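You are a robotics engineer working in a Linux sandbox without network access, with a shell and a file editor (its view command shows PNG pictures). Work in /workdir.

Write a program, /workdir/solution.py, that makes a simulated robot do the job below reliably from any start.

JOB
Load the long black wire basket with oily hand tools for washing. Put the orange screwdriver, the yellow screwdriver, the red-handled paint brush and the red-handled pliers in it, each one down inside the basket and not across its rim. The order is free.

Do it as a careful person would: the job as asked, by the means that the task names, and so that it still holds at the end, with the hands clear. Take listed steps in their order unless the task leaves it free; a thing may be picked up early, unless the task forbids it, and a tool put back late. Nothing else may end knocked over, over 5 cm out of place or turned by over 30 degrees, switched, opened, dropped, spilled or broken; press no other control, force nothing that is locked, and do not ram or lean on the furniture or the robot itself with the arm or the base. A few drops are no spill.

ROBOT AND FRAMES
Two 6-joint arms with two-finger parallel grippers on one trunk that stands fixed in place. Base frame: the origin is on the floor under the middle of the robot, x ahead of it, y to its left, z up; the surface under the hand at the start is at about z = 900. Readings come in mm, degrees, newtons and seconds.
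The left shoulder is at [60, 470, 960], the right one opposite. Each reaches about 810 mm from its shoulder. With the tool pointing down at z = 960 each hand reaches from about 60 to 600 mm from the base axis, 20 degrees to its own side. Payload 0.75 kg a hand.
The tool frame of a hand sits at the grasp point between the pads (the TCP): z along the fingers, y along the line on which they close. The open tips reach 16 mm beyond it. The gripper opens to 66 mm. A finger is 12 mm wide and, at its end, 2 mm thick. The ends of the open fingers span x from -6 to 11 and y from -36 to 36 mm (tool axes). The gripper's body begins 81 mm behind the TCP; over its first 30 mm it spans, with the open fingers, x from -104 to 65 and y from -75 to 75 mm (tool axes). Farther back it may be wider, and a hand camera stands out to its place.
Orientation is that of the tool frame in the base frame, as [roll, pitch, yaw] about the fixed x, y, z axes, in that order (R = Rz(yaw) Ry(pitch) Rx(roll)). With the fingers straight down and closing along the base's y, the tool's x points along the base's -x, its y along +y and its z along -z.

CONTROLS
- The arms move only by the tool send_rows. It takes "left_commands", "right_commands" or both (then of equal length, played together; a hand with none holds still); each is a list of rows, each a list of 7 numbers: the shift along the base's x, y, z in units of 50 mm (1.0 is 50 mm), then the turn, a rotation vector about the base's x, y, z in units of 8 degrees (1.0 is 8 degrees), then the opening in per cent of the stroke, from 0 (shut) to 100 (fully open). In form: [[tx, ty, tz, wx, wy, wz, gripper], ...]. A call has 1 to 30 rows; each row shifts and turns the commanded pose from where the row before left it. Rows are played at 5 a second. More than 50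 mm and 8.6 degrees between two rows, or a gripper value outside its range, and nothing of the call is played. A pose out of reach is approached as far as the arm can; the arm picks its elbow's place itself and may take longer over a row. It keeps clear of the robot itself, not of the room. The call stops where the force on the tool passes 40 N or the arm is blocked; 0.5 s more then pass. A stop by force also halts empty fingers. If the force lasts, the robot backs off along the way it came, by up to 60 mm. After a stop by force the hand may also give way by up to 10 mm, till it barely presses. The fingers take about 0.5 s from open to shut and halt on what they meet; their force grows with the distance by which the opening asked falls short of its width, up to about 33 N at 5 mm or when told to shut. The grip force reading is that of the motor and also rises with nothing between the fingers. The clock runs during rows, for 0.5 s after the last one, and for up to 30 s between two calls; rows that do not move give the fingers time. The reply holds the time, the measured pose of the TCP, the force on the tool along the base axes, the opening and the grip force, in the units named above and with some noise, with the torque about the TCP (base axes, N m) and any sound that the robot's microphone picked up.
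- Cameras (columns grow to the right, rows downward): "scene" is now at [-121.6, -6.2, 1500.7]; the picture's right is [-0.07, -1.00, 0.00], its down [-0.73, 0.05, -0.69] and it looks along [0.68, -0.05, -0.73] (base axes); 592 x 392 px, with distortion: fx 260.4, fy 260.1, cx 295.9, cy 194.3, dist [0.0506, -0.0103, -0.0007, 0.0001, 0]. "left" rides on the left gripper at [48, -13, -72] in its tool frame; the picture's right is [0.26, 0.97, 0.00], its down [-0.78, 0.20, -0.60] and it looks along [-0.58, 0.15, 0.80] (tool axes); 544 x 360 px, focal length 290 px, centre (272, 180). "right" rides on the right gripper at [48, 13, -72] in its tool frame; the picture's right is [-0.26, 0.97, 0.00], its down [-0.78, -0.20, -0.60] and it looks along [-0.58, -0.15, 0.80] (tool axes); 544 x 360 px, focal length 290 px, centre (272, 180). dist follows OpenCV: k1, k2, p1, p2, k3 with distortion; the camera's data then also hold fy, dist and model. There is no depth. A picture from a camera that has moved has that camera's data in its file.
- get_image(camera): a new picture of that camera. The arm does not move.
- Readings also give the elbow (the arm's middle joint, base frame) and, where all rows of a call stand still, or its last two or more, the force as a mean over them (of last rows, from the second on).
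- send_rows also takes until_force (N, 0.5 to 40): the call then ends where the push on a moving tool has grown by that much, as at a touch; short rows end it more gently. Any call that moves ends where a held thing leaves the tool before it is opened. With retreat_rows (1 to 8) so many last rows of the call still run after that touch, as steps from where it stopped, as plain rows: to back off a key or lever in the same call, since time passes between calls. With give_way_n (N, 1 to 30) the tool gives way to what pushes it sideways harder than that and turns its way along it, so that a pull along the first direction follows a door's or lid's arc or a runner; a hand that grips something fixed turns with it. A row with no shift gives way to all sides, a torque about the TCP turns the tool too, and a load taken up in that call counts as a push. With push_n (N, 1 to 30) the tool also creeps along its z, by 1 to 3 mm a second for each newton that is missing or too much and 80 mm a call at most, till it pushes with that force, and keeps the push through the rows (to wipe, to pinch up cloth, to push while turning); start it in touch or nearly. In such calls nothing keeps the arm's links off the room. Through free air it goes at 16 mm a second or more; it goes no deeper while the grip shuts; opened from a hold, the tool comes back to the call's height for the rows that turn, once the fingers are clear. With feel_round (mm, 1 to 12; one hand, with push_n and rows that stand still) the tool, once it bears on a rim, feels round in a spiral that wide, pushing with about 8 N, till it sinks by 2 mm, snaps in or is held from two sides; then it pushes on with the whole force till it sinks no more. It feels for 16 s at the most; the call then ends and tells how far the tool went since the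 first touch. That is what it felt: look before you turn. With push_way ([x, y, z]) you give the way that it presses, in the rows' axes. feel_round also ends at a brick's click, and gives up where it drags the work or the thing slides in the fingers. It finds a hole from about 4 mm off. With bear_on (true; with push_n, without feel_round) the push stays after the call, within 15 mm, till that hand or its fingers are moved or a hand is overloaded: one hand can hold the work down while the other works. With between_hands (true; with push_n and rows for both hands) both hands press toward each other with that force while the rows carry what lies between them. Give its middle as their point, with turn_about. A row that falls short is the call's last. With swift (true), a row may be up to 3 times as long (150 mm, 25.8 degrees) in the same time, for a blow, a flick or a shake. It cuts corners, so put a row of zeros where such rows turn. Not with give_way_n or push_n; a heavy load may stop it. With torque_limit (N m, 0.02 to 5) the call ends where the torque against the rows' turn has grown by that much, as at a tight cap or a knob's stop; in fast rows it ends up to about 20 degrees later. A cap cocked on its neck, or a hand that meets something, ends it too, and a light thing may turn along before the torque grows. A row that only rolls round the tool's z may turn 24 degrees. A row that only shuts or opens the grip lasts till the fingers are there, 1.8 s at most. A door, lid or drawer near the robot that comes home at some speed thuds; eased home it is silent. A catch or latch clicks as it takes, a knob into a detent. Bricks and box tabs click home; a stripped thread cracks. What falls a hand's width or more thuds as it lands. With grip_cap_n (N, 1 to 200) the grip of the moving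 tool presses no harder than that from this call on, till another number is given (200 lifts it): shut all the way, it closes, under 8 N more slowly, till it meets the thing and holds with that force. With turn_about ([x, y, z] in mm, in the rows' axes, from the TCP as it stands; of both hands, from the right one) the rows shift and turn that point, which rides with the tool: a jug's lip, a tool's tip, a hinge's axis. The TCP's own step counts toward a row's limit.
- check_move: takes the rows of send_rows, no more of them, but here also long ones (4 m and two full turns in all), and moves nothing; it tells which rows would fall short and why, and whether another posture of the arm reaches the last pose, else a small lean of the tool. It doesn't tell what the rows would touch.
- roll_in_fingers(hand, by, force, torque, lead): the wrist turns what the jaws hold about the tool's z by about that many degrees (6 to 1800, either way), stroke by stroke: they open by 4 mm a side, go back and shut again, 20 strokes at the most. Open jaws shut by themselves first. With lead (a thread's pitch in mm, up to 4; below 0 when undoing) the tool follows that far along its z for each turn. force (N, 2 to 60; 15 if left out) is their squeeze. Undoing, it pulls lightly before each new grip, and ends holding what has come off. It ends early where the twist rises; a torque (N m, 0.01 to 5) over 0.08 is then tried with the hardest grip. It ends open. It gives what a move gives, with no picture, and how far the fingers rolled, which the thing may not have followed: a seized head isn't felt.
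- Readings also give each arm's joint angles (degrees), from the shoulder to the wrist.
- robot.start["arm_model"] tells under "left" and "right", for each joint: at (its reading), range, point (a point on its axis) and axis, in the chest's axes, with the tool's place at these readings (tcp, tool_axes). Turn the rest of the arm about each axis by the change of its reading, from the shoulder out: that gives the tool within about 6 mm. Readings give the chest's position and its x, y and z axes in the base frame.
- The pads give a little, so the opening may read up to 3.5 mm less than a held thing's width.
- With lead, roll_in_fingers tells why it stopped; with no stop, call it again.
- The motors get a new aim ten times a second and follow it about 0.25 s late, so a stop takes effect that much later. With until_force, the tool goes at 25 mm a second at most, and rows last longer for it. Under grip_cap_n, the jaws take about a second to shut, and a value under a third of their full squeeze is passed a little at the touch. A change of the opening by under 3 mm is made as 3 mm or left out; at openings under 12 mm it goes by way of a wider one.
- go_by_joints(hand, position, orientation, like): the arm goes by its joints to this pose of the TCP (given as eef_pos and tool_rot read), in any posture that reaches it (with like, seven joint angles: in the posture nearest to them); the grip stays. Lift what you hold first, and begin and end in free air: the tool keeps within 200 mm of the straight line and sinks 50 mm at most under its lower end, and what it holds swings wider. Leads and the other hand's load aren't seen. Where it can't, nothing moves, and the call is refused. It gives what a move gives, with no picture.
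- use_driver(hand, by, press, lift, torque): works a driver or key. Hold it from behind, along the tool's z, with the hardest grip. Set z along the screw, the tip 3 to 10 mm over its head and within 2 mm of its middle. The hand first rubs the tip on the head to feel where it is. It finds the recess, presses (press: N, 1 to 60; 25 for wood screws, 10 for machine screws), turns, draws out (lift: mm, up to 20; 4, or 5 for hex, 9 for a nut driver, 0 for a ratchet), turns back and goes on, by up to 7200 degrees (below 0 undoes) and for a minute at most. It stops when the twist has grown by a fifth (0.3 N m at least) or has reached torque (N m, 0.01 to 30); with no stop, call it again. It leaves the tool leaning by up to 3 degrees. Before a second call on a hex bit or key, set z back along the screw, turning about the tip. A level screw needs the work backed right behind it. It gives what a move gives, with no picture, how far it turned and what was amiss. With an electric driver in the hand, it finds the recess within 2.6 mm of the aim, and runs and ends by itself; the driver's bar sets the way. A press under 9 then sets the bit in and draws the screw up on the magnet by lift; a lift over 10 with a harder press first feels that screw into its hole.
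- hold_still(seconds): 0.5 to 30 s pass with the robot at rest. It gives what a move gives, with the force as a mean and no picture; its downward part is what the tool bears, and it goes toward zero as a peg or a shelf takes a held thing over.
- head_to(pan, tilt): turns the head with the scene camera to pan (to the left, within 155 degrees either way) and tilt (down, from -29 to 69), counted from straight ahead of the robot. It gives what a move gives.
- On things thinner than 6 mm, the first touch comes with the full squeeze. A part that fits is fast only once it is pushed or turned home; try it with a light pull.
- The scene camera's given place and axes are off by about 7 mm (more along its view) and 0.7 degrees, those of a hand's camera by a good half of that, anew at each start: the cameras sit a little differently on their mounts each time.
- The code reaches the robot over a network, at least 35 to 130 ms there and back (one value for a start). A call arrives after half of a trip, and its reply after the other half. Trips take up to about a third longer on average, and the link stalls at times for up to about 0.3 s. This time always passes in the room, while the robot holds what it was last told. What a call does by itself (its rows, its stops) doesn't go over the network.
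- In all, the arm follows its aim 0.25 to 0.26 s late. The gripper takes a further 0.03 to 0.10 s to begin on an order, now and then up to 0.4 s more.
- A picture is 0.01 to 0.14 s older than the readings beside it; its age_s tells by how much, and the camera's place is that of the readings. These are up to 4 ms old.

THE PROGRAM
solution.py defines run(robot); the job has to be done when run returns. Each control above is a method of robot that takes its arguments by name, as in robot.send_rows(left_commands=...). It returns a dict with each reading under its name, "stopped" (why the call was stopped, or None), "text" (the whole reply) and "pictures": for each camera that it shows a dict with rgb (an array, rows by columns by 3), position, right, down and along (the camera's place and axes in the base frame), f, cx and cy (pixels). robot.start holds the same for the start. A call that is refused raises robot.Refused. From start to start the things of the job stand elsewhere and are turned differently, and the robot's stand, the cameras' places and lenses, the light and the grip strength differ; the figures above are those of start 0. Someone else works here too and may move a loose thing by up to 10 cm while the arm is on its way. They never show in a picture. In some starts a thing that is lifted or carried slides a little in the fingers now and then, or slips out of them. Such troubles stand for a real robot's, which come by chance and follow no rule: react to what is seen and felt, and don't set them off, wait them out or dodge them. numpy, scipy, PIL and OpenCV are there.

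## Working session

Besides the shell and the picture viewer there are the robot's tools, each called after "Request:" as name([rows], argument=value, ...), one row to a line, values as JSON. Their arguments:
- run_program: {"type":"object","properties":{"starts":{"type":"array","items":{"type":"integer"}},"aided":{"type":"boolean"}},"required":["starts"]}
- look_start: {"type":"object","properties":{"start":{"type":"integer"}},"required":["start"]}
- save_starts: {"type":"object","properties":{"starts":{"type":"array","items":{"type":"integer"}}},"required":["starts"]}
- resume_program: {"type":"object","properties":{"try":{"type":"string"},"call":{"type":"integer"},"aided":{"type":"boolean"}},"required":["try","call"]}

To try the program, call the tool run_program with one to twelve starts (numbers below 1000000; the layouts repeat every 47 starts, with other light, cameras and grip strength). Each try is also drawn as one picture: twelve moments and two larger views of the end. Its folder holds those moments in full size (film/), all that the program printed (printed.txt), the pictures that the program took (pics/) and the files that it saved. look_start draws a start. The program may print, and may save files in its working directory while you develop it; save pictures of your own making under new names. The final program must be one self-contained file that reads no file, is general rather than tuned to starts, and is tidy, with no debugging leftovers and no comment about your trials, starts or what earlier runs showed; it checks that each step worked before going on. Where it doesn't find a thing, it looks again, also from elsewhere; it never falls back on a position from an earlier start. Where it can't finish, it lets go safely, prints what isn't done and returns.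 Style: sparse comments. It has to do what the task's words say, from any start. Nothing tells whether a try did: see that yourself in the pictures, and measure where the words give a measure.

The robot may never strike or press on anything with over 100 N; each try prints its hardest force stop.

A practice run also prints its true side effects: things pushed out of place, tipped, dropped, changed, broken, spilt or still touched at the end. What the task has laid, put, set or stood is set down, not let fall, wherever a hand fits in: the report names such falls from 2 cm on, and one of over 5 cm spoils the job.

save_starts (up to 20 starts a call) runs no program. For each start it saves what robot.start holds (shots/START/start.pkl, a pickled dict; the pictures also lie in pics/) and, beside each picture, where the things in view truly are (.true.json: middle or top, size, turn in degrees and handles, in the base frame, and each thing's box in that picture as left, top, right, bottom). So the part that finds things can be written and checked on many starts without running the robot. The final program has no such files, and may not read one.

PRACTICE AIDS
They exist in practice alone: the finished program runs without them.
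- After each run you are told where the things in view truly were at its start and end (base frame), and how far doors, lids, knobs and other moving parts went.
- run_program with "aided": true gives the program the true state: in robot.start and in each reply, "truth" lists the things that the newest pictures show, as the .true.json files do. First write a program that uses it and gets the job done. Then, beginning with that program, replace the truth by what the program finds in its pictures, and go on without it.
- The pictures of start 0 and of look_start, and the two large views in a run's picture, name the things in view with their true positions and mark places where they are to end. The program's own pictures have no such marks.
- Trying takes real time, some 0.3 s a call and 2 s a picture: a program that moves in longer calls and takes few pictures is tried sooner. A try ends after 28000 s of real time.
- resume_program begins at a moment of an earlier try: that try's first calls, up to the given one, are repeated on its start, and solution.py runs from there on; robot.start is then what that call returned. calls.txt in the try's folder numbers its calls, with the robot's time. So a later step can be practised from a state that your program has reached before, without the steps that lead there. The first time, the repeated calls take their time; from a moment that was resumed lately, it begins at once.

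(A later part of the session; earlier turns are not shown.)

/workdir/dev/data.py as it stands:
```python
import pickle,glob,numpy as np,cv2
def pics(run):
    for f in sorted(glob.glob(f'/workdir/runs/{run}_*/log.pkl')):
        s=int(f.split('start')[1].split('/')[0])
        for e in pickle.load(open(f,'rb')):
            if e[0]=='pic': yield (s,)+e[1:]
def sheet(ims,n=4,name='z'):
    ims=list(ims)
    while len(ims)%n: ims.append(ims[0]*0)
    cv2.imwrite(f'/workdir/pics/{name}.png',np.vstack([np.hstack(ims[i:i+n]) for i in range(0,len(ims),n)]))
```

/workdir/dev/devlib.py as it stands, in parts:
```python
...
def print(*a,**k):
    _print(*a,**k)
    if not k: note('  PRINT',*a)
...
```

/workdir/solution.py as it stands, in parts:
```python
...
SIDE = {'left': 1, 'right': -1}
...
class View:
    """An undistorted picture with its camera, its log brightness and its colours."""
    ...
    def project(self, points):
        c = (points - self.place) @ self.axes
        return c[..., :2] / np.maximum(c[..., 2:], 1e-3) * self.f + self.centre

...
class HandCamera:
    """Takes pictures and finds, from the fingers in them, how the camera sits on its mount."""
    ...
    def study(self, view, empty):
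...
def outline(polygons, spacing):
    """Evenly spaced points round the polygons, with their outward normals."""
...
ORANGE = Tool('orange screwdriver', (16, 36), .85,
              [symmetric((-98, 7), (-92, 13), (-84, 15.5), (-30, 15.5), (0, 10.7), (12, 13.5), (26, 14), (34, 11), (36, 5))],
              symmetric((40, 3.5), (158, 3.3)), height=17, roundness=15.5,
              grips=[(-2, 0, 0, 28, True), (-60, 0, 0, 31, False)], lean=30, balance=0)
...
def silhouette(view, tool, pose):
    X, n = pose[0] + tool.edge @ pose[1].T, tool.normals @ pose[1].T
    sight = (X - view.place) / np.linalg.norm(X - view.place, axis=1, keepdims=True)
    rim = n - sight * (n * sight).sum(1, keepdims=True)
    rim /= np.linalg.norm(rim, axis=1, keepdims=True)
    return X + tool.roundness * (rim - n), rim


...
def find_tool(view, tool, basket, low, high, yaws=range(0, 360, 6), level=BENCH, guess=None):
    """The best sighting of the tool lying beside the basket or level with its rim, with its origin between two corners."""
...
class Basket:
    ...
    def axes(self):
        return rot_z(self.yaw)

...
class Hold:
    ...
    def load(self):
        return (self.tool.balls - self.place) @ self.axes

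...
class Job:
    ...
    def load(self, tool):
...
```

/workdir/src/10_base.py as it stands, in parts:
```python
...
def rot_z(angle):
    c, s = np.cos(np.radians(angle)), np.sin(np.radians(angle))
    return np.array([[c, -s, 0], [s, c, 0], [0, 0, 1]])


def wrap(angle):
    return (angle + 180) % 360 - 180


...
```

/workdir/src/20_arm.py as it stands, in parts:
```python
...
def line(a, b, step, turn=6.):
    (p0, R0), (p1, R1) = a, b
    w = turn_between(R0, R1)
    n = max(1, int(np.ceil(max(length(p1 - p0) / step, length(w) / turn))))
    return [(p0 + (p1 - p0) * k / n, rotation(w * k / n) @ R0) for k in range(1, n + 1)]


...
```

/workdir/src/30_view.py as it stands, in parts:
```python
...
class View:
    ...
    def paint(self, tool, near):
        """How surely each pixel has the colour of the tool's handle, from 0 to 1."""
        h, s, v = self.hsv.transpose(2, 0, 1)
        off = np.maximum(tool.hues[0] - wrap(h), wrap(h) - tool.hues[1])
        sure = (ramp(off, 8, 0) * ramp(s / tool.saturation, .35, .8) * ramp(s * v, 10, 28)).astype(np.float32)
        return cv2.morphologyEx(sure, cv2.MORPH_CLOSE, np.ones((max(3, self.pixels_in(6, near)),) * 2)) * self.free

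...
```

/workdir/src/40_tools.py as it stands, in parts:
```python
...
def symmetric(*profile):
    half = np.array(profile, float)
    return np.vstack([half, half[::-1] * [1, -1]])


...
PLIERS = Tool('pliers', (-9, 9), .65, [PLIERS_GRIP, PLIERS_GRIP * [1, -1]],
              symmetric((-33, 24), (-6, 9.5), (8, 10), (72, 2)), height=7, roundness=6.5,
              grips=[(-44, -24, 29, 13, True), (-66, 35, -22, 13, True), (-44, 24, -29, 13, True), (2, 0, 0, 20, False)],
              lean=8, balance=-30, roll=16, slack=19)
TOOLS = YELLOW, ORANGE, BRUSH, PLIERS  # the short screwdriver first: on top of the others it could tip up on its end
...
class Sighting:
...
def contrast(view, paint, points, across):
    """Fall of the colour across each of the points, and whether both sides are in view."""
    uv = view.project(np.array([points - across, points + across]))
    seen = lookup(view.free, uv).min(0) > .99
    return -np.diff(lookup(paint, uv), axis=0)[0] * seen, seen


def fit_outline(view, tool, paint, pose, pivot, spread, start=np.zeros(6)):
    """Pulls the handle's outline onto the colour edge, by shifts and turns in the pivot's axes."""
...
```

View /workdir/pics/z.png

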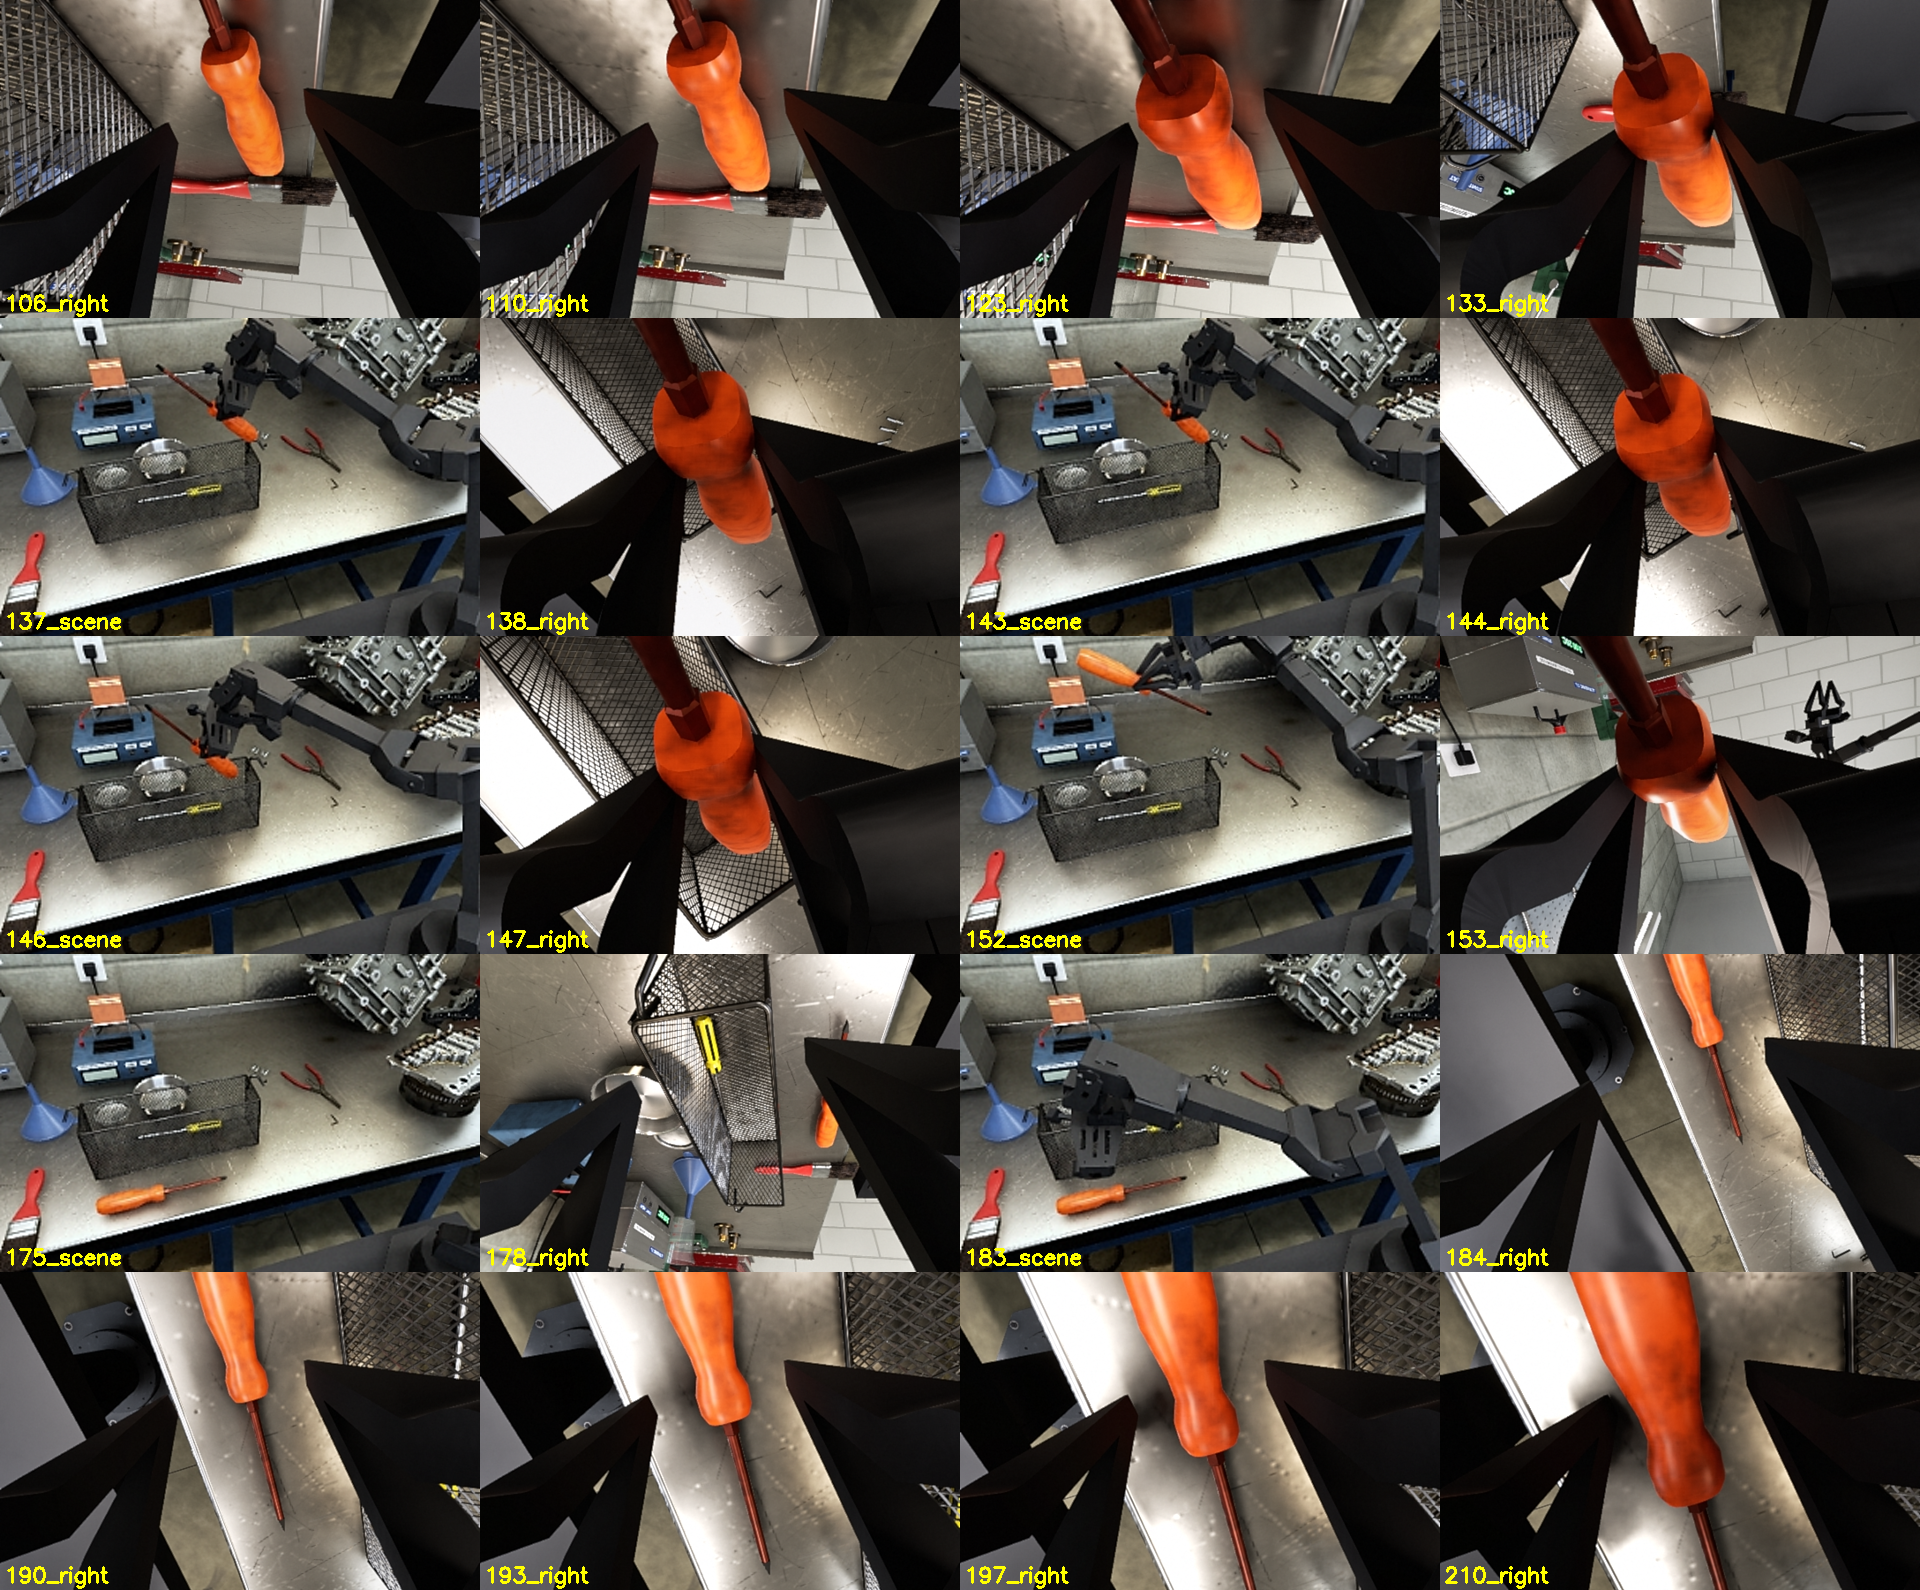

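```bash
cd /workdir && cat > dev/replay.py <<'E'
import sys,glob,json,cv2,numpy as np,types
sys.path.insert(0,'/workdir')
import solution as S
from solution import *
def pic(d,k):
    f=glob.glob(f'/workdir/runs/{d}/pics/{k}*.png')[0]
    j=json.load(open(f[:-4]+'.json')); j['rgb']=cv2.imread(f)[:,:,::-1]; return j
def camera(d,hand):
    s=SIDE[hand]
    start={'pictures':{hand:pic(d,f'000_{hand}')}}
    arm=types.SimpleNamespace(hand=hand,robot=types.SimpleNamespace(start=start),p=np.array([300.3,470.2*s,1157.7]),
        R=Rotation.from_euler('xyz',[180,-.5,180],degrees=True).as_matrix(),opening=66)
    return HandCamera(arm)
def draw(p,view,items,scale=1):
    im=cv2.resize(np.ascontiguousarray(p['rgb'][:,:,::-1]),None,fx=scale,fy=scale)
    for tool,s,col in items:
        X,_=silhouette(view,tool,(s.point,s.axes))
        B=s.point+outline([tool.blade],4.)[0]@s.axes.T
        for u in view.project(np.vstack([X,B]))*scale:
            if np.all(np.abs(u)<5000): cv2.circle(im,tuple(int(v) for v in u),1,col,-1)
    return im
E
cat > dev/t_215.py <<'E'
import sys; sys.path.insert(0,'/workdir/dev')
from replay import *
from data import sheet
np.set_printoptions(precision=1,suppress=True)
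d='043_start215'; cam=camera(d,'right'); print(cam.place)
for k in ('008','025','088','097','178','184','229','235','240'): cam.study(View(pic(d,k)),True)
print(cam.SHIFTS[cam.votes.argmax()])
B=Basket(np.array([472,-46,0.]),0); ims=[]
for k in ('106','110','123','193','197','210','240','246','251','256','272'):
    cam.arm.opening=66 if k=='240' else 50
    p=pic(d,k); v=cam.study(View(p),False)
    s=find_tool(v,ORANGE,B,np.array([220,-100]),np.array([420,200]))
    t,R=v.hand
    print(k,'tcp',t,'tool',s.point,round(s.yaw),'hand in tool',(t-s.point)@s.axes,'z axis',(R[:,2]@s.axes).round(2).tolist(),round(s.match,2),round(s.seen,2))
    ims.append(draw(p,v,[(ORANGE,s,(0,255,0))]))
sheet(ims[-4:],4)
E
python3 dev/t_215.py
```

```text
[ 47.8  12.8 -72.4]
[-1.5  0.   1.5]
106 tcp [318.5  44.5 972.7] tool [329.2  69.2 921.8] -86 hand in tool [ 24.6 -12.7  50.5] z axis [-0.39, 0.24, -0.89] 0.81 1.0
110 tcp [322.1  61.6 951.6] tool [327.1  69.  921.1] -87 hand in tool [ 8.7 -5.4 30. ] z axis [-0.43, 0.23, -0.87] 0.78 0.95
123 tcp [329.   71.4 921.6] tool [325.   72.8 922.7] -88 hand in tool [ 1.6  3.9 -1.1] z axis [-0.41, 0.23, -0.88] 0.65 0.94
193 tcp [331.8  22.6 968.4] tool [342.4  34.3 915.8] -88 hand in tool [ 10.6 -10.9  52.8] z axis [-0.18, 0.25, -0.95] 0.93 0.54
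197 tcp [335.6  27.9 944.5] tool [341.3  34.7 915.6] -88 hand in tool [ 6.1 -5.9 29. ] z axis [-0.17, 0.25, -0.95] 0.91 0.56
210 tcp [341.8  35.  920.5] tool [340.7  34.7 914.7] -88 hand in tool [-0.5  1.1  5.8] z axis [-0.17, 0.26, -0.95] 0.71 0.55
240 tcp [ 313.2  -41.3 1107.5] tool [350.5  18.3 918.5] -69 hand in tool [ 45.4 -56.9 188. ] z axis [0.0, 0.26, -0.97] 0.88 1.0
246 tcp [ 329.6    2.8 1011.5] tool [347.7  17.2 920.9] -68 hand in tool [  8.  -22.2  90.5] z axis [-0.0, 0.25, -0.97] 0.87 1.0
251 tcp [333.4  13.7 967.1] tool [345.8  18.3 919.9] -68 hand in tool [  1.2 -13.2  47.2] z axis [-0.02, 0.24, -0.97] 0.88 0.98
256 tcp [337.6  17.5 947.6] tool [345.6  17.4 919.5] -68 hand in tool [-2.2 -7.4 28.2] z axis [-0.03, 0.24, -0.97] 0.87 0.95
272 tcp [343.   15.7 921.1] tool [343.1  19.8 917.4] -69 hand in tool [ 3.9 -1.7  3.5] z axis [-0.03, 0.25, -0.97] 0.66 0.97
```

View /workdir/pics/z.png

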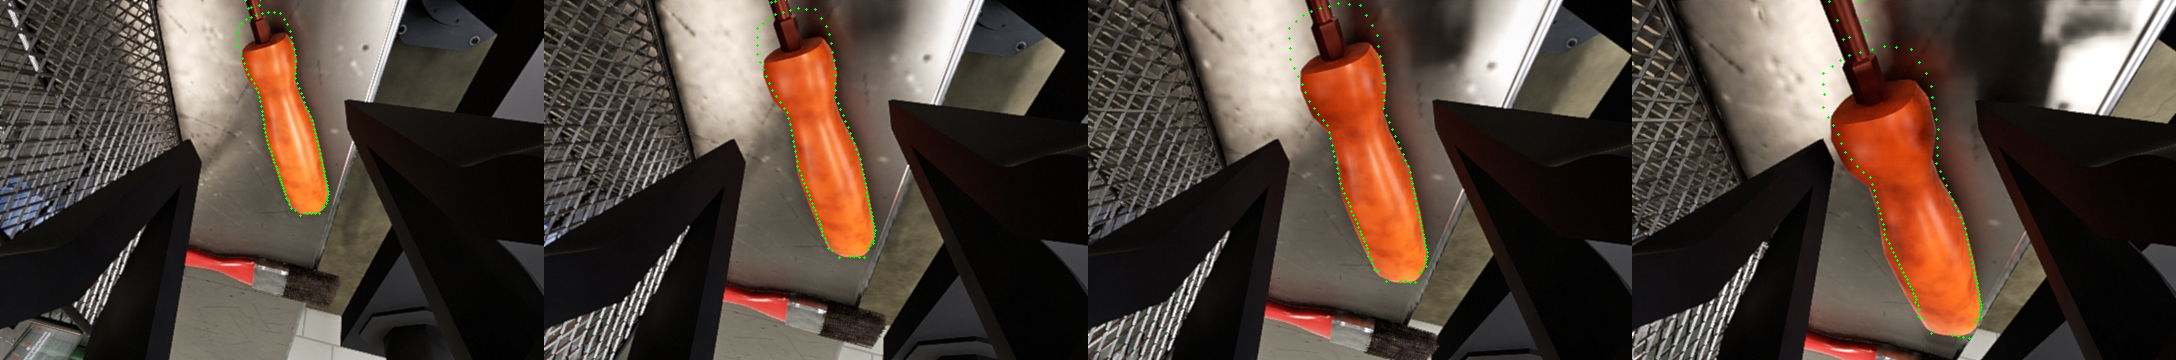

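```bash
cd /workdir && cat > dev/t_215b.py <<'E'
import sys; sys.path.insert(0,'/workdir/dev')
from replay import *
from data import sheet
d='043_start215'; ims=[]
for k in ('246','272','147','153'):
    p=pic(d,k); v=View(p); m=v.paint(ORANGE,v.place+[0,0,100])
    h,s,val=v.hsv.transpose(2,0,1)
    g=lambda a:cv2.cvtColor(np.clip(a,0,255).astype(np.uint8),cv2.COLOR_GRAY2BGR)
    ims+=[x[:,130:430] for x in (p['rgb'][:,:,::-1],g(m*255),g(s*val),g(wrap(h)*6),g(s*255))]
sheet([cv2.resize(i,None,fx=.8,fy=.8) for i in ims],10)
E
python3 dev/t_215b.py
```

```text
(no output)
```

View /workdir/pics/z.png

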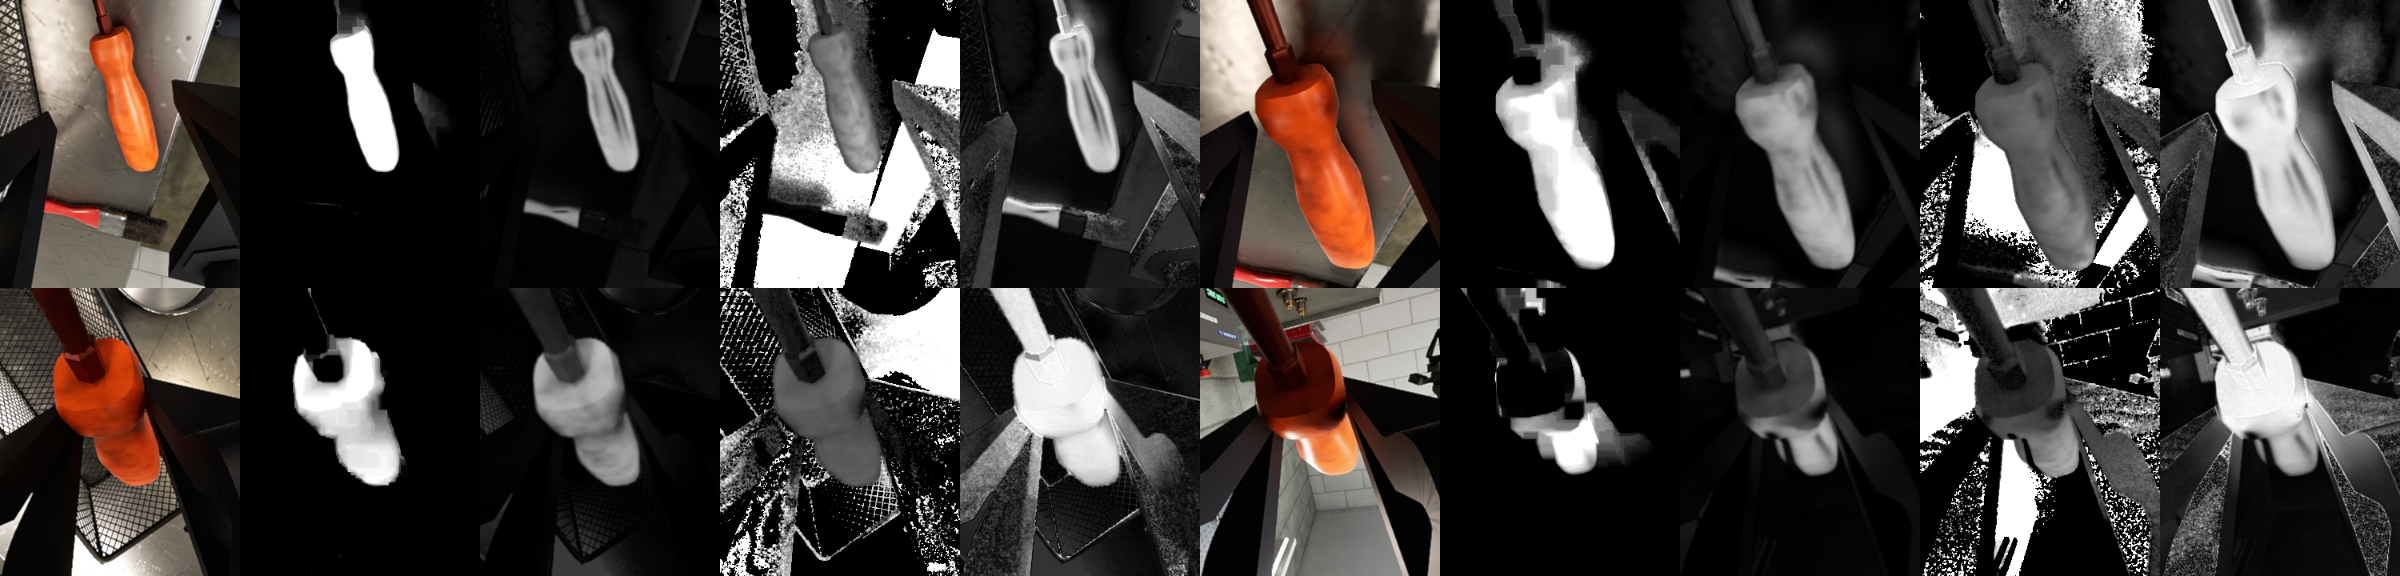

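```bash
cd /workdir && cat > dev/t_215c.py <<'E'
import sys; sys.path.insert(0,'/workdir/dev')
from replay import *
from data import sheet
np.set_printoptions(precision=1,suppress=True)
d='043_start215'; cam=camera(d,'right')
for k in ('008','025','088','097','178','184','229','235','240'): cam.study(View(pic(d,k)),True)
B=Basket(np.array([472,-46,0.]),0); ims=[]
for k in ('097','100','184','190','235','240','246','256'):
    cam.arm.opening=66 if k in ('240','235','184','097') else 50
    p=pic(d,k); v=cam.study(View(p),False)
    s=find_tool(v,ORANGE,B,np.array([220,-100]),np.array([420,200]))
    g=np.stack([*np.meshgrid(np.arange(-120,180,.33),np.arange(-35,35,.33))],-1); g=np.pad(g,((0,0),(0,0),(0,1)))
    uv=v.project(s.point+g@s.axes.T).astype(np.float32)
    im=cv2.remap(np.ascontiguousarray(p['rgb'][:,:,::-1]),uv[...,0],uv[...,1],cv2.INTER_LINEAR)
    X,_=silhouette(v,ORANGE,(s.point,s.axes)); n=s.axes[:,2]
    X=v.place+(X-v.place)*(((s.point-v.place)@n)/((X-v.place)@n))[:,None]
    for x,y,_ in (X-s.point)@s.axes: cv2.circle(im,(int((x+120)/.33),int((y+35)/.33)),1,(0,255,0),-1)
    cv2.line(im,(int(158/.33+120/.33),0),(int(158/.33+120/.33),40),(255,0,0),2)
    cv2.putText(im,f'{k} cam {(v.place-s.point)@s.axes} z {s.point[2]:.0f} slope {np.degrees(s.axes[2,0]):.1f}',(4,20),0,.6,(0,255,255),2); ims.append(im)
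sheet(ims,2)
E
python3 dev/t_215c.py; python3 - <<'E'
import json,glob
f=sorted(glob.glob('/workdir/shots/0/pics/*scene*.true.json'))[0]
print([t for t in json.load(open(f)) if 'orange' in str(t)])
E
```

```text
[]
```

View /workdir/pics/z.png

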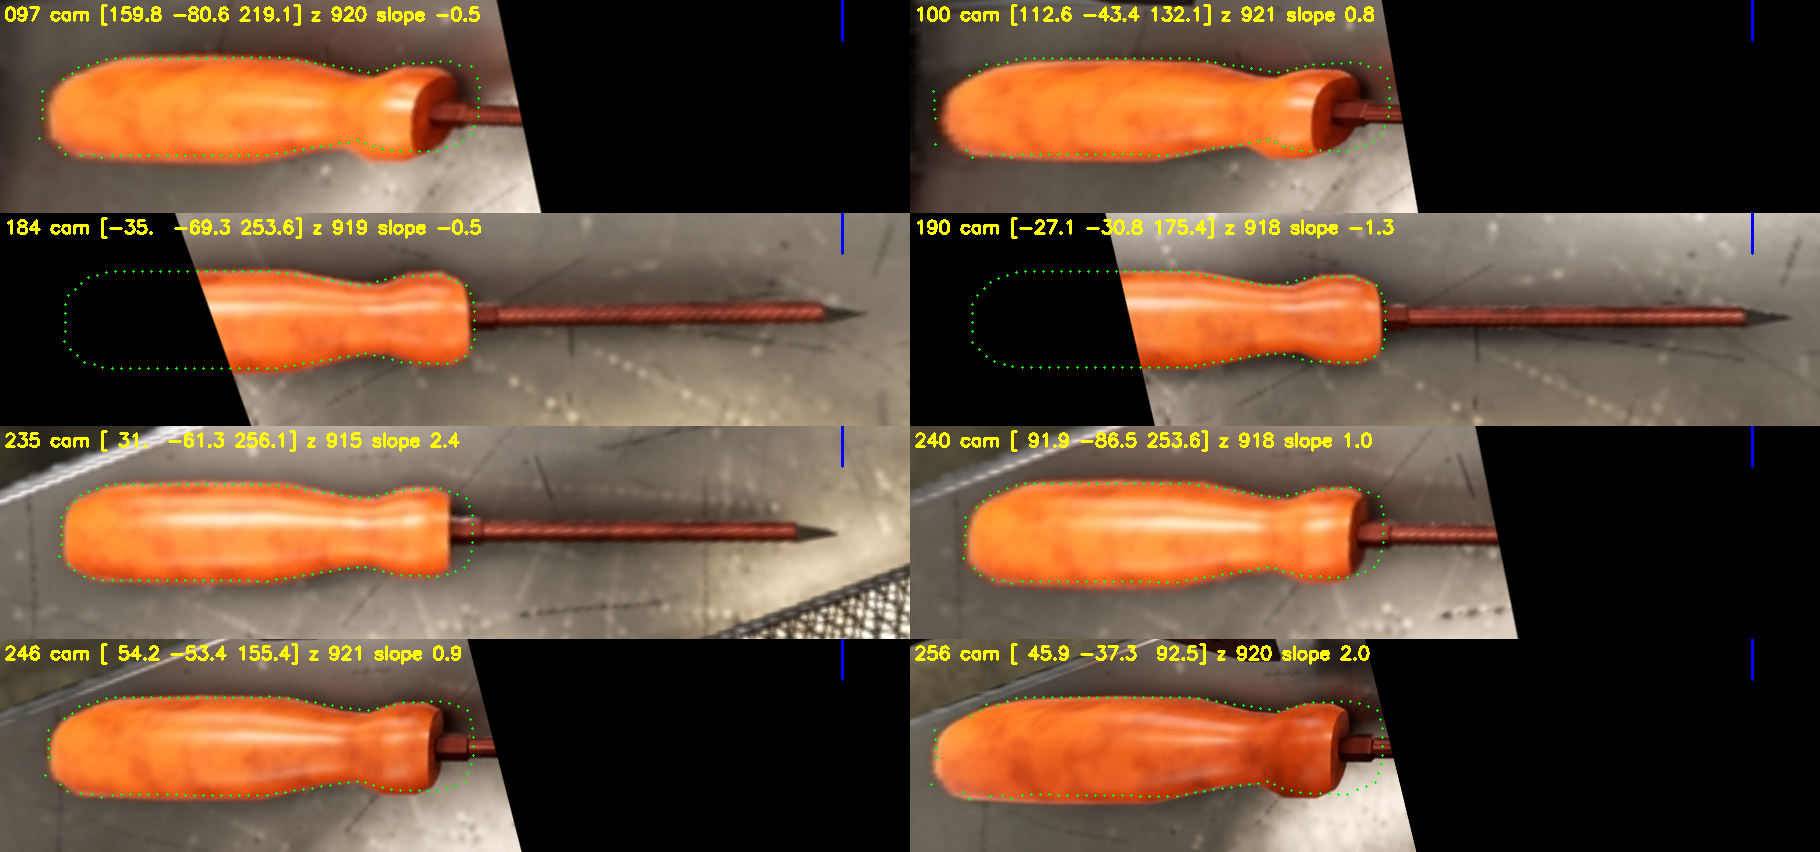

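```bash
cd /workdir && nproc && cat > dev/c_bench.py <<'E'
import sys,pickle,os; sys.path.insert(0,'/workdir/dev')
os.environ['OMP_NUM_THREADS']='1'; os.environ['OPENBLAS_NUM_THREADS']='1'
from replay import *
from multiprocessing import Pool
cv2.setNumThreads(1)
B=Basket(np.array([2000,0,0.]),0)
def one(d):
    out=[]; cams={h:camera(d,h) for h in SIDE}
    names=[f.split('/')[-1][:-4] for f in sorted(glob.glob(f'/workdir/runs/{d}/pics/*.png')) if 'scene' not in f.split('/')[-1]]
    for n in names[2:5]:
        h=n.split('_')[1]; cams[h].study(View(pic(d,n)),True)
    for n in names[2:]:
        h=n.split('_')[1]; cam=cams[h]; p=pic(d,n); v=View(p); cam.arm.opening=45
        v=cam.study(v,False); t,R=v.hand
        if not 900<t[2]<1022: continue
        aim=t+R[:,2]*(915-t[2])/R[2,2]
        best=None
        for i,tool in enumerate(TOOLS):
            s=find_tool(v,tool,B,aim[:2]-(70 if tool is PLIERS else 30),aim[:2]+(70 if tool is PLIERS else 30))
            if s and s.match>.5 and s.seen>.25 and s.fill>.15 and (best is None or s.score>best[1].score): best=i,s
        if best: out.append((d,n,best[0],best[1].point,best[1].axes,cam.SHIFTS[cam.votes.argmax()]))
    return out
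if __name__=='__main__':
    ds=[f.split('/')[-1] for f in sorted(glob.glob('/workdir/runs/04[123]_*'))]
    with Pool(os.cpu_count()) as P: res=sum(P.map(one,ds),[])
    pickle.dump(res,open('/workdir/dev/bench.pkl','wb')); print(np.bincount([r[2] for r in res]))
E
time python3 dev/c_bench.py
```

```text
2
[106 101 190  91]
real	2m48.089s
user	5m14.915s
sys	0m2.947s
```

```bash
cd /workdir && cat > dev/t_shape.py <<'E'
import sys,pickle; sys.path.insert(0,'/workdir/dev')
from replay import *
from data import sheet
res=pickle.load(open('/workdir/dev/bench.pkl','rb')); cams={}
def view(r,opening=45):
    d,n,i,point,axes,shift=r; h=n.split('_')[1]
    if (d,h) not in cams: cams[d,h]=camera(d,h)
    cam=cams[d,h]; cam.votes=-((cam.SHIFTS-shift)**2).sum(1); cam.arm.opening=opening
    p=pic(d,n); return p,cam.study(View(p),False)
def rect(p,v,tool,s,x0=-120,x1=170,w=32,c=.5):
    g=np.stack([*np.meshgrid(np.arange(x0,x1,c),np.arange(-w,w,c))],-1); g=np.pad(g,((0,0),(0,0),(0,1)))
    uv=v.project(s.point+g@s.axes.T).astype(np.float32)
    im=cv2.remap(np.ascontiguousarray(p['rgb'][:,:,::-1]),uv[...,0],uv[...,1],cv2.INTER_LINEAR)
    X,_=silhouette(v,tool,(s.point,s.axes)); n=s.axes[:,2]
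    X=v.place+(X-v.place)*(((s.point-v.place)@n)/((X-v.place)@n))[:,None]
    for x,y,_ in (X-s.point)@s.axes: cv2.circle(im,(int((x-x0)/c),int((y+w)/c)),1,(0,255,0),-1)
    cv2.putText(im,f'{((v.place-s.point)@s.axes).round()} z {s.point[2]:.0f}',(4,12),0,.45,(0,255,255),1)
    return im
if __name__=='__main__':
    ims=[]
    for i in (0,1,2):
        rs=[r for r in res if r[2]==i]
        for r in rs[::len(rs)//9][:9]:
            p,v=view(r); ims.append(rect(p,v,TOOLS[i],Sighting(r[3],r[4])))
    sheet(ims,3)
E
python3 dev/t_shape.py
```

```text
(no output)
```

View /workdir/pics/z.png

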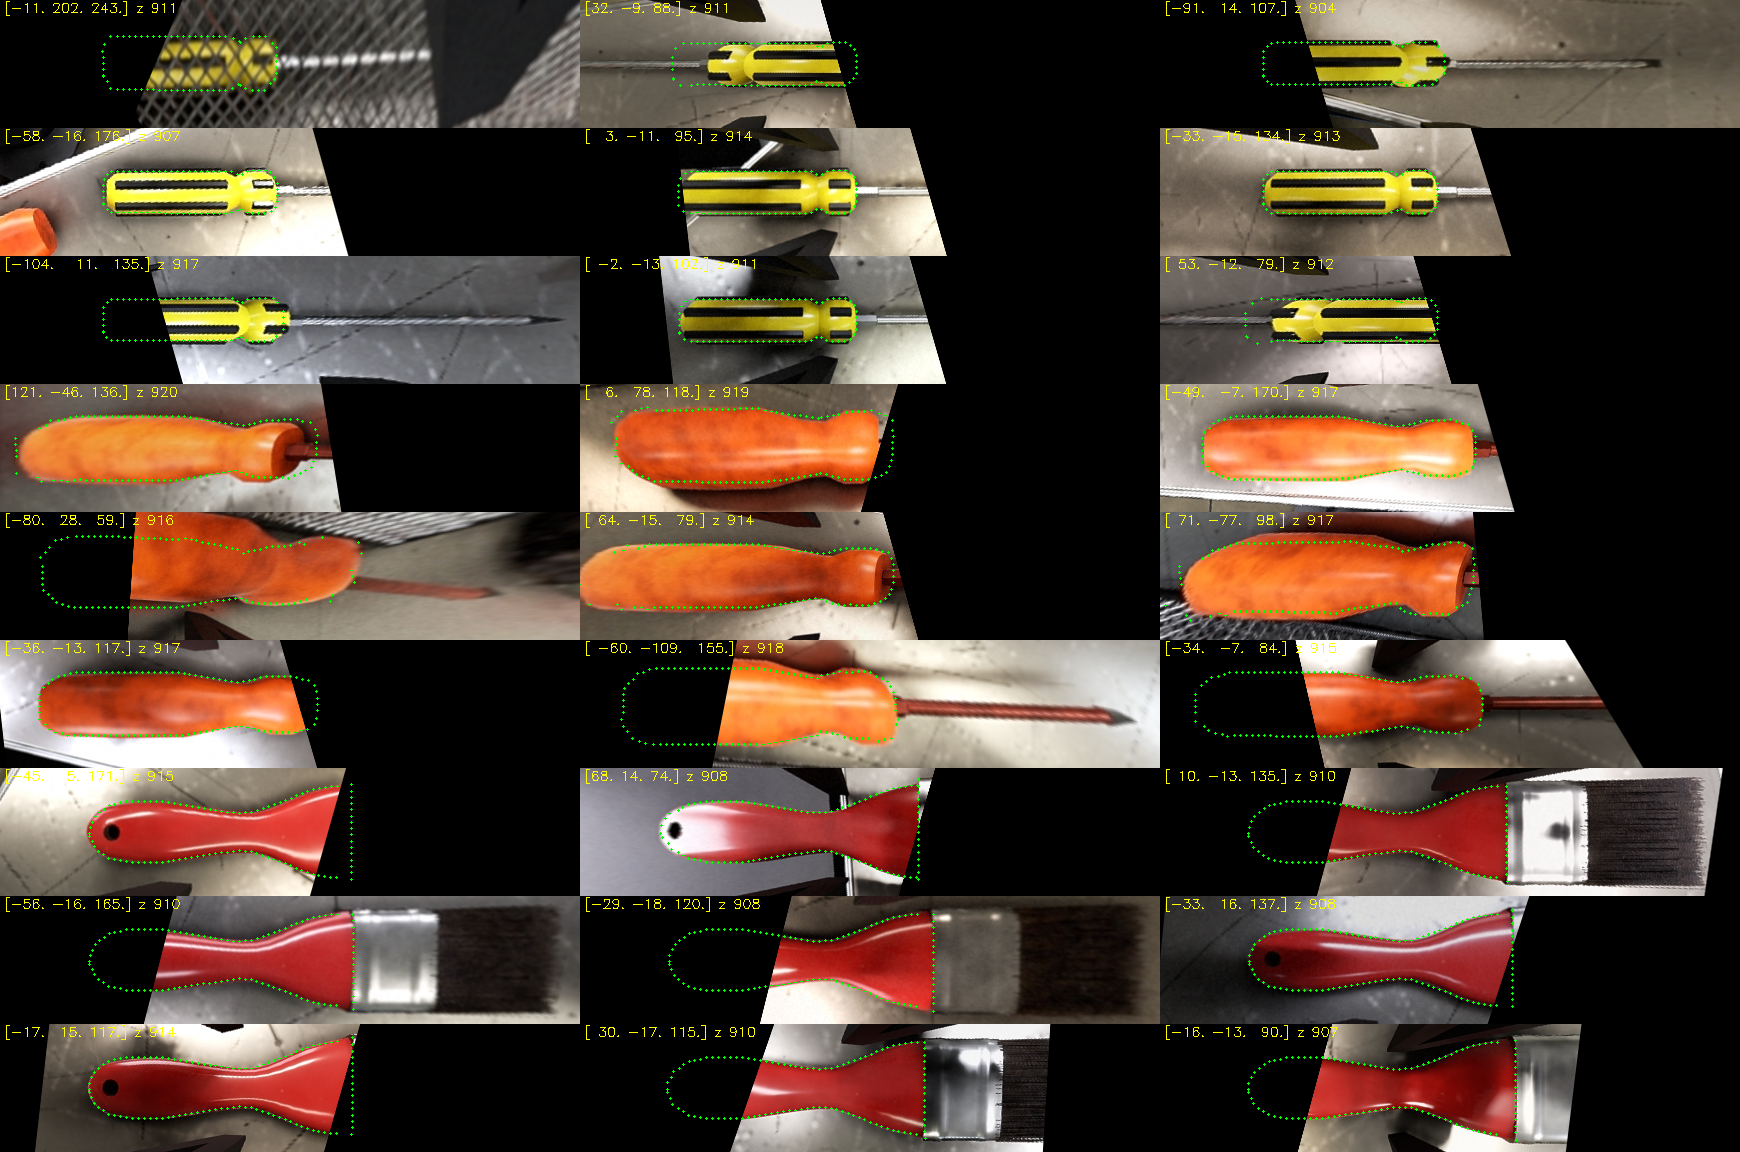

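```bash
cd /workdir && cat > dev/t_oshape.py <<'E'
import sys,pickle; sys.path.insert(0,'/workdir/dev')
from t_shape import *
from scipy.optimize import minimize
rs=[r for r in res if r[2]==1]; data=[]
for r in rs:
    p,v=view(r); s=Sighting(r[3],r[4]); c=(v.place-s.point)@s.axes
    if c[2]>85 and abs(c[1])<.7*c[2]: data.append((v,v.paint(ORANGE,s.point),s,c))
print(len(data))
def make(q):
    b,r,n0,rn,rc,F,rf,ro=q
    return replace(ORANGE,handle=[symmetric((b,7),(b+6,r-2.5),(b+14,r),(n0,r),(0,rn),(12,rc-.5),(F-10,rc),(F-2,rf),(F,5))],roundness=ro)
def ev(q,show=False):
    tool=make(q); out=[]
    for v,paint,s,c in data:
        f=fit_outline(v,tool,paint,(s.point,rot_z(s.yaw)),(s.point,np.eye(3)),(30,30,4,3,3,20))
        X,n=silhouette(v,tool,(f.point,f.axes)); st,seen=contrast(v,paint,X,1.5*n)
        out.append((st.sum()/seen.sum(),f.match,c[0]>0,f.point[2]))
    o=np.array(out); fr=o[:,2]>0
    return o[fr,0].mean(),o[~fr,0].mean(),o[fr,1].mean(),o[~fr,1].mean(),o[fr,3].mean(),o[~fr,3].mean()
q=np.array([-98,15.5,-30,10.7,14,36,11,15.5]); print(np.round(ev(q),3))
for it in range(2):
  for i,step in ((5,2),(7,2),(0,2),(1,.6),(3,.6),(4,.6),(6,1),(2,4)):
    best=sum(ev(q)[:2])
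    for sg in (-1,1):
        while True:
            t=q.copy(); t[i]+=sg*step; e=sum(ev(t)[:2])
            if e>best+.002: best,q=e,t
            else: break
  print(q,np.round(ev(q),3),flush=True)
E
time python3 dev/t_oshape.py
```

```text
66
[7.02000e-01 7.74000e-01 8.32000e-01 8.56000e-01 9.17265e+02 9.15370e+02]
[-96.   15.5 -30.   10.1  14.   32.   11.   11.5] [7.36000e-01 7.91000e-01 8.37000e-01 8.52000e-01 9.18681e+02 9.18437e+02]
[-94.   15.5 -30.   10.1  14.   32.   11.   11.5] [7.43000e-01 7.87000e-01 8.37000e-01 8.50000e-01 9.18950e+02 9.19003e+02]
real	0m27.144s
user	0m26.681s
sys	0m0.912s
```

```bash
cd /workdir && cat dev/mk_held.py dev/t_held2.py; ls -la dev/held.pkl; cat dev/devlib.py; cat mk.sh; du -sh runs; df -h /workdir | tail -1
```

```text
exec(open('/workdir/dev/lib.py').read())
D=[];nom=None
for e in logs('02[2-9]'):
    if e['kind']!='hand' or 'by' not in e: continue
    if e['by']!='check_hold': nom=None; continue
    first=nom is None
    if first: nom=e['hold']
    e['nom']=nom; e['first']=first; D.append(e)
pickle.dump(D,open('/workdir/dev/held.pkl','wb')); print(len(D),sum(e['first'] for e in D),sorted({e['run'] for e in D}))
exec(open('/workdir/dev/lib.py').read())
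pick=eval(sys.argv[1]); rows=[]
for e in pickle.load(open('/workdir/dev/held.pkl','rb')):
    if not pick(e): continue
    tool=BYNAME[e['nom'][0]]; v=hand_view(e); p,R=v.hand
    if e['first']: place,G=e['nom'][1:]
    way=-np.sign(e['nom'][1][1])*27 if tool is PLIERS and abs(e['nom'][1][1])>10 else 0
    A=R@G.T; o=p-A@place; F=[find_in_hand(v,t,(o,A),way) for t in tool.forms((0,-way))]; f=best_of(F)
    np_,nG=(p-f.point)@f.axes,f.axes.T@R
    like=length(np_-place)<11 and length(turn_between(G,nG))<14
    t=e['truth'][tool.name.replace('pliers','ring pliers')]; tilt=lambda A:np.degrees(np.arccos(A[2,2]))
    low=lambda o,A:(o[2]+tool.balls@A[2]-tool.radii).min()-t['foot_top_z'][0]
    used=low(o,A) if like else low(f.point,f.axes)
    rows.append((tool.name,used,low(f.point,f.axes),like))
    if not like or abs(used)>18:
        print(e['run'][1:3],e['start'],e['n'],tool.name[:3],'first' if e['first'] else '     ','same' if like else 'MOVED',(np_-place).round().astype(int),turn_between(G,nG).round().astype(int),'m %.2f|tilt %.0f %.0f T%d|low %+.0f %+.0f'%(f.match,tilt(A),tilt(f.axes),t['tilt'],low(o,A),low(f.point,f.axes)))
    if not like and f.match>.33: place,G=np_,nG
for t in TOOLS:
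    r=np.array([x[1:] for x in rows if x[0]==t.name],float)
    if len(r): print(t.name,len(r),'used',np.percentile(r[:,0],[0,5,50,95,100]),'fit',np.percentile(r[:,1],[0,5,50,95,100]),'moved',(r[:,2]==0).sum())
-rw-r--r-- 1 agent agent 368195747 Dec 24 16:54 dev/held.pkl


import re,pickle,time,traceback
np.set_printoptions(precision=1,suppress=True,linewidth=200)
LOG=[];TRUTH={};NOTES=open('notes.txt','w')
TNAME={'pliers':'ring pliers'}
def note(*a): print(*a,file=NOTES,flush=True)
class Spy:
    def __init__(s,robot): s.r=robot; s.start=robot.start; s.Refused=robot.Refused; s.n=0; s.t=0; s.take(robot.start)
    def take(s,r):
        s.t=r.get('t',s.t)
        for t in r.get('truth',[]): TRUTH[t['name']]=dict(t,t=s.t)
    def __getattr__(s,name):
        def call(**k):
            r=getattr(s.r,name)(**k); s.n+=1; s.take(r); s.last=r
            if name=='get_image': s.pic=r['pictures'][k['camera']]
            if 'out of reach' in r['text']: note('   SHORT call',s.n,[l[:200] for l in r['text'].split('\n') if 'out of reach' in l])
            if r.get('stopped'): note('   STOP call',s.n,re.sub(r'the force on the tool passed its limit|; the comm.*|.the readings.*','',r['stopped']),[(r[h+'_eef_pos'],r[h+'_ft_force'],int(stretch(h,np.array(r[h+'_eef_pos']),Rotation.from_euler('xyz',r[h+'_tool_rot'],degrees=True).as_matrix()))) for h in SIDE if h+'_commands' in k])
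            return r
        return call
def fmt(x):
    if isinstance(x,Sighting): return ('UP' if x.upright else '')+'S(%s %.0f seen %.2f m %.2f f %.2f st %.0f sc %.2f)'%(x.point.round(),x.yaw,x.seen,x.match,x.fill,x.strain,x.score)
    if isinstance(x,Hold):
        G=x.axes; return 'H(%s %s t%.0f l%.0f %s)'%(x.hand,x.tool.name[:3],-np.degrees(np.arcsin(G[2,0]/np.hypot(G[2,0],G[2,2]))),np.degrees(np.arcsin(G[2,1])),('+' if G[0,0]>0 else '-')+(' g%d'%x.tool.grips.index(x.grip) if len(x.tool.grips)>1 else '')+('' if x.firm else ' WEAK'))
    if isinstance(x,Drop): return 'D(c%.0f %s->%s z%s)'%(x.cost,x.hover[0].round(),x.release[0].round(),(x.release[1][:,2]*10).round())
    if isinstance(x,Basket): return 'B(%s %.1f %.2f)'%(x.centre[:2].round(),x.yaw,x.score)
    if isinstance(x,(tuple,list)): return ' '.join(map(fmt,x))
    if isinstance(x,View): return ''
    return str(x)
def truth_of(tool):
    t=TRUTH.get(TNAME.get(tool.name,tool.name))
    return t and 'T(%s yaw %.0f tilt %.0f z %s)'%(t['centre'],t['yaw'],t['tilt'],t['foot_top_z'])
CUR={}
def trace(owner,name,extra=None):
    f=getattr(owner,name) if owner else globals()[name]
    def g(*a,**k):
        for x in a:
            if isinstance(x,Hold): CUR['hold']=x
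        r=f(*a,**k); note('%3d %4.0fs'%(SPY.n,SPY.t),name,fmt(r) if r is not None else '-',extra(*a) if extra else ''); return r
    setattr(owner,name,g) if owner else globals().__setitem__(name,g)
_look=HandCamera.look
def _looklog(self,*a,**k):
    v=_look(self,*a,**k); A=self.arm
    LOG.append(dict(kind='hand',n=SPY.n,hand=A.hand,pose=A.pose,opening=A.opening,pic=SPY.pic,truth=dict(TRUTH),shift=self.SHIFTS[self.votes.argmax()],load=A.load.copy(),
                    hold=CUR.get('hold') and (CUR['hold'].tool.name,CUR['hold'].place,CUR['hold'].axes),basket=CUR.get('job') and (CUR['job'].basket.centre,CUR['job'].basket.yaw),by=traceback.extract_stack()[-2].name))
    return v
HandCamera.look=_looklog
_survey=Job.survey
def _surveylog(self,*a,**k):
    CUR['job']=self; b=self.basket; v=_survey(self,*a,**k)
    if b is not self.basket: note('%3d BASKET'%SPY.n,fmt(self.basket),TRUTH.get('mesh basket',{}).get('top'))
    LOG.append(dict(kind='scene',n=SPY.n,pic=SPY.pic,truth=dict(TRUTH),free=v.free>.5)); return v
Job.survey=_surveylog
arm_state=lambda A:'p%s op %.1f g%.0f F%s'%(A.p.round(),A.opening,SPY.last[A.hand+'_grip_force'],SPY.last[A.hand+'_ft_force'])
trace(None,'plan_pick',lambda t,s,*a:fmt(s)); trace(Job,'sight'); trace(Arm,'touch_down',lambda A,p,*a:arm_state(A)+' exp %.0f'%a[1])
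trace(Job,'grasp',lambda j,h,*a:arm_state(j.arms[h.hand])); trace(None,'fit_to_basket'); trace(None,'plan_relay'); trace(Job,'on_rim'); trace(Job,'search')
trace(Job,'inspect',lambda j,*a:fmt(j.basket)+' offset %s contents %s'%(j.offset,[int(x) for x in j.contents.values()])); trace(Job,'locate',lambda j,t:t.name+' '+str(truth_of(t))); trace(Job,'check_hold',lambda j,h:'m %.2f op %.1f '%(CUR['best'].match,j.arms[h.hand].opening)+'p%s '%j.arms[h.hand].p.round()+str(truth_of(h.tool)))
trace(Job,'put_in',lambda j,h,*a:fmt(CUR.get('drop'))+' '+str(truth_of(h.tool)))
_bo=best_of
def best_of(f): CUR['best']=_bo(f); return CUR['best']
_pd=plan_drop
def plan_drop(*a,**k): CUR['drop']=_pd(*a,**k); return CUR['drop']
_print=print
def print(*a,**k):
    _print(*a,**k)
    if not k: note('  PRINT',*a)
_run=run
def run(robot):
    global SPY
    SPY=Spy(robot)
    try: _run(SPY)
    finally: pickle.dump(LOG,open('log.pkl','wb'))
#!/bin/bash
cd /workdir; cat "$@" > solution.py
13G	runs
/dev/vda        252G   16G   66G  19% /
```

```bash
cd /workdir && ls runs/043_start210/pics | grep png | head -40 | tr '\n' ' '; python3 - <<'E'
import sys; sys.path.insert(0,'/workdir/dev')
from replay import *
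from data import sheet
d='043_start210'; ims=[]
names=[f.split('/')[-1][:-4] for f in sorted(glob.glob(f'/workdir/runs/{d}/pics/*.png'))]
names=[n for n in names if 62<int(n[:3])<100]
for n in names[:12]:
    p=pic(d,n); im=cv2.resize(p['rgb'][:,:,::-1],(480,318)); cv2.putText(im,n,(4,310),0,.7,(0,255,255),2); ims.append(im)
sheet(ims,4)
E
```

```text
000_left.png 000_right.png 000_scene.png 004_scene.png 008_right.png 015_left.png 019_scene.png 023_scene.png 024_right.png 029_right.png 034_right.png 037_right.png 052_right.png 057_right.png 061_scene.png 062_right.png 067_scene.png 068_right.png 072_scene.png 073_right.png 077_scene.png 089_scene.png 093_right.png 096_right.png 101_right.png 105_right.png 110_right.png 117_left.png 120_scene.png 123_right.png 127_right.png 132_right.png 135_right.png 140_right.png 146_left.png 149_scene.png 152_right.png 155_right.png 160_right.png 164_right.png 
```

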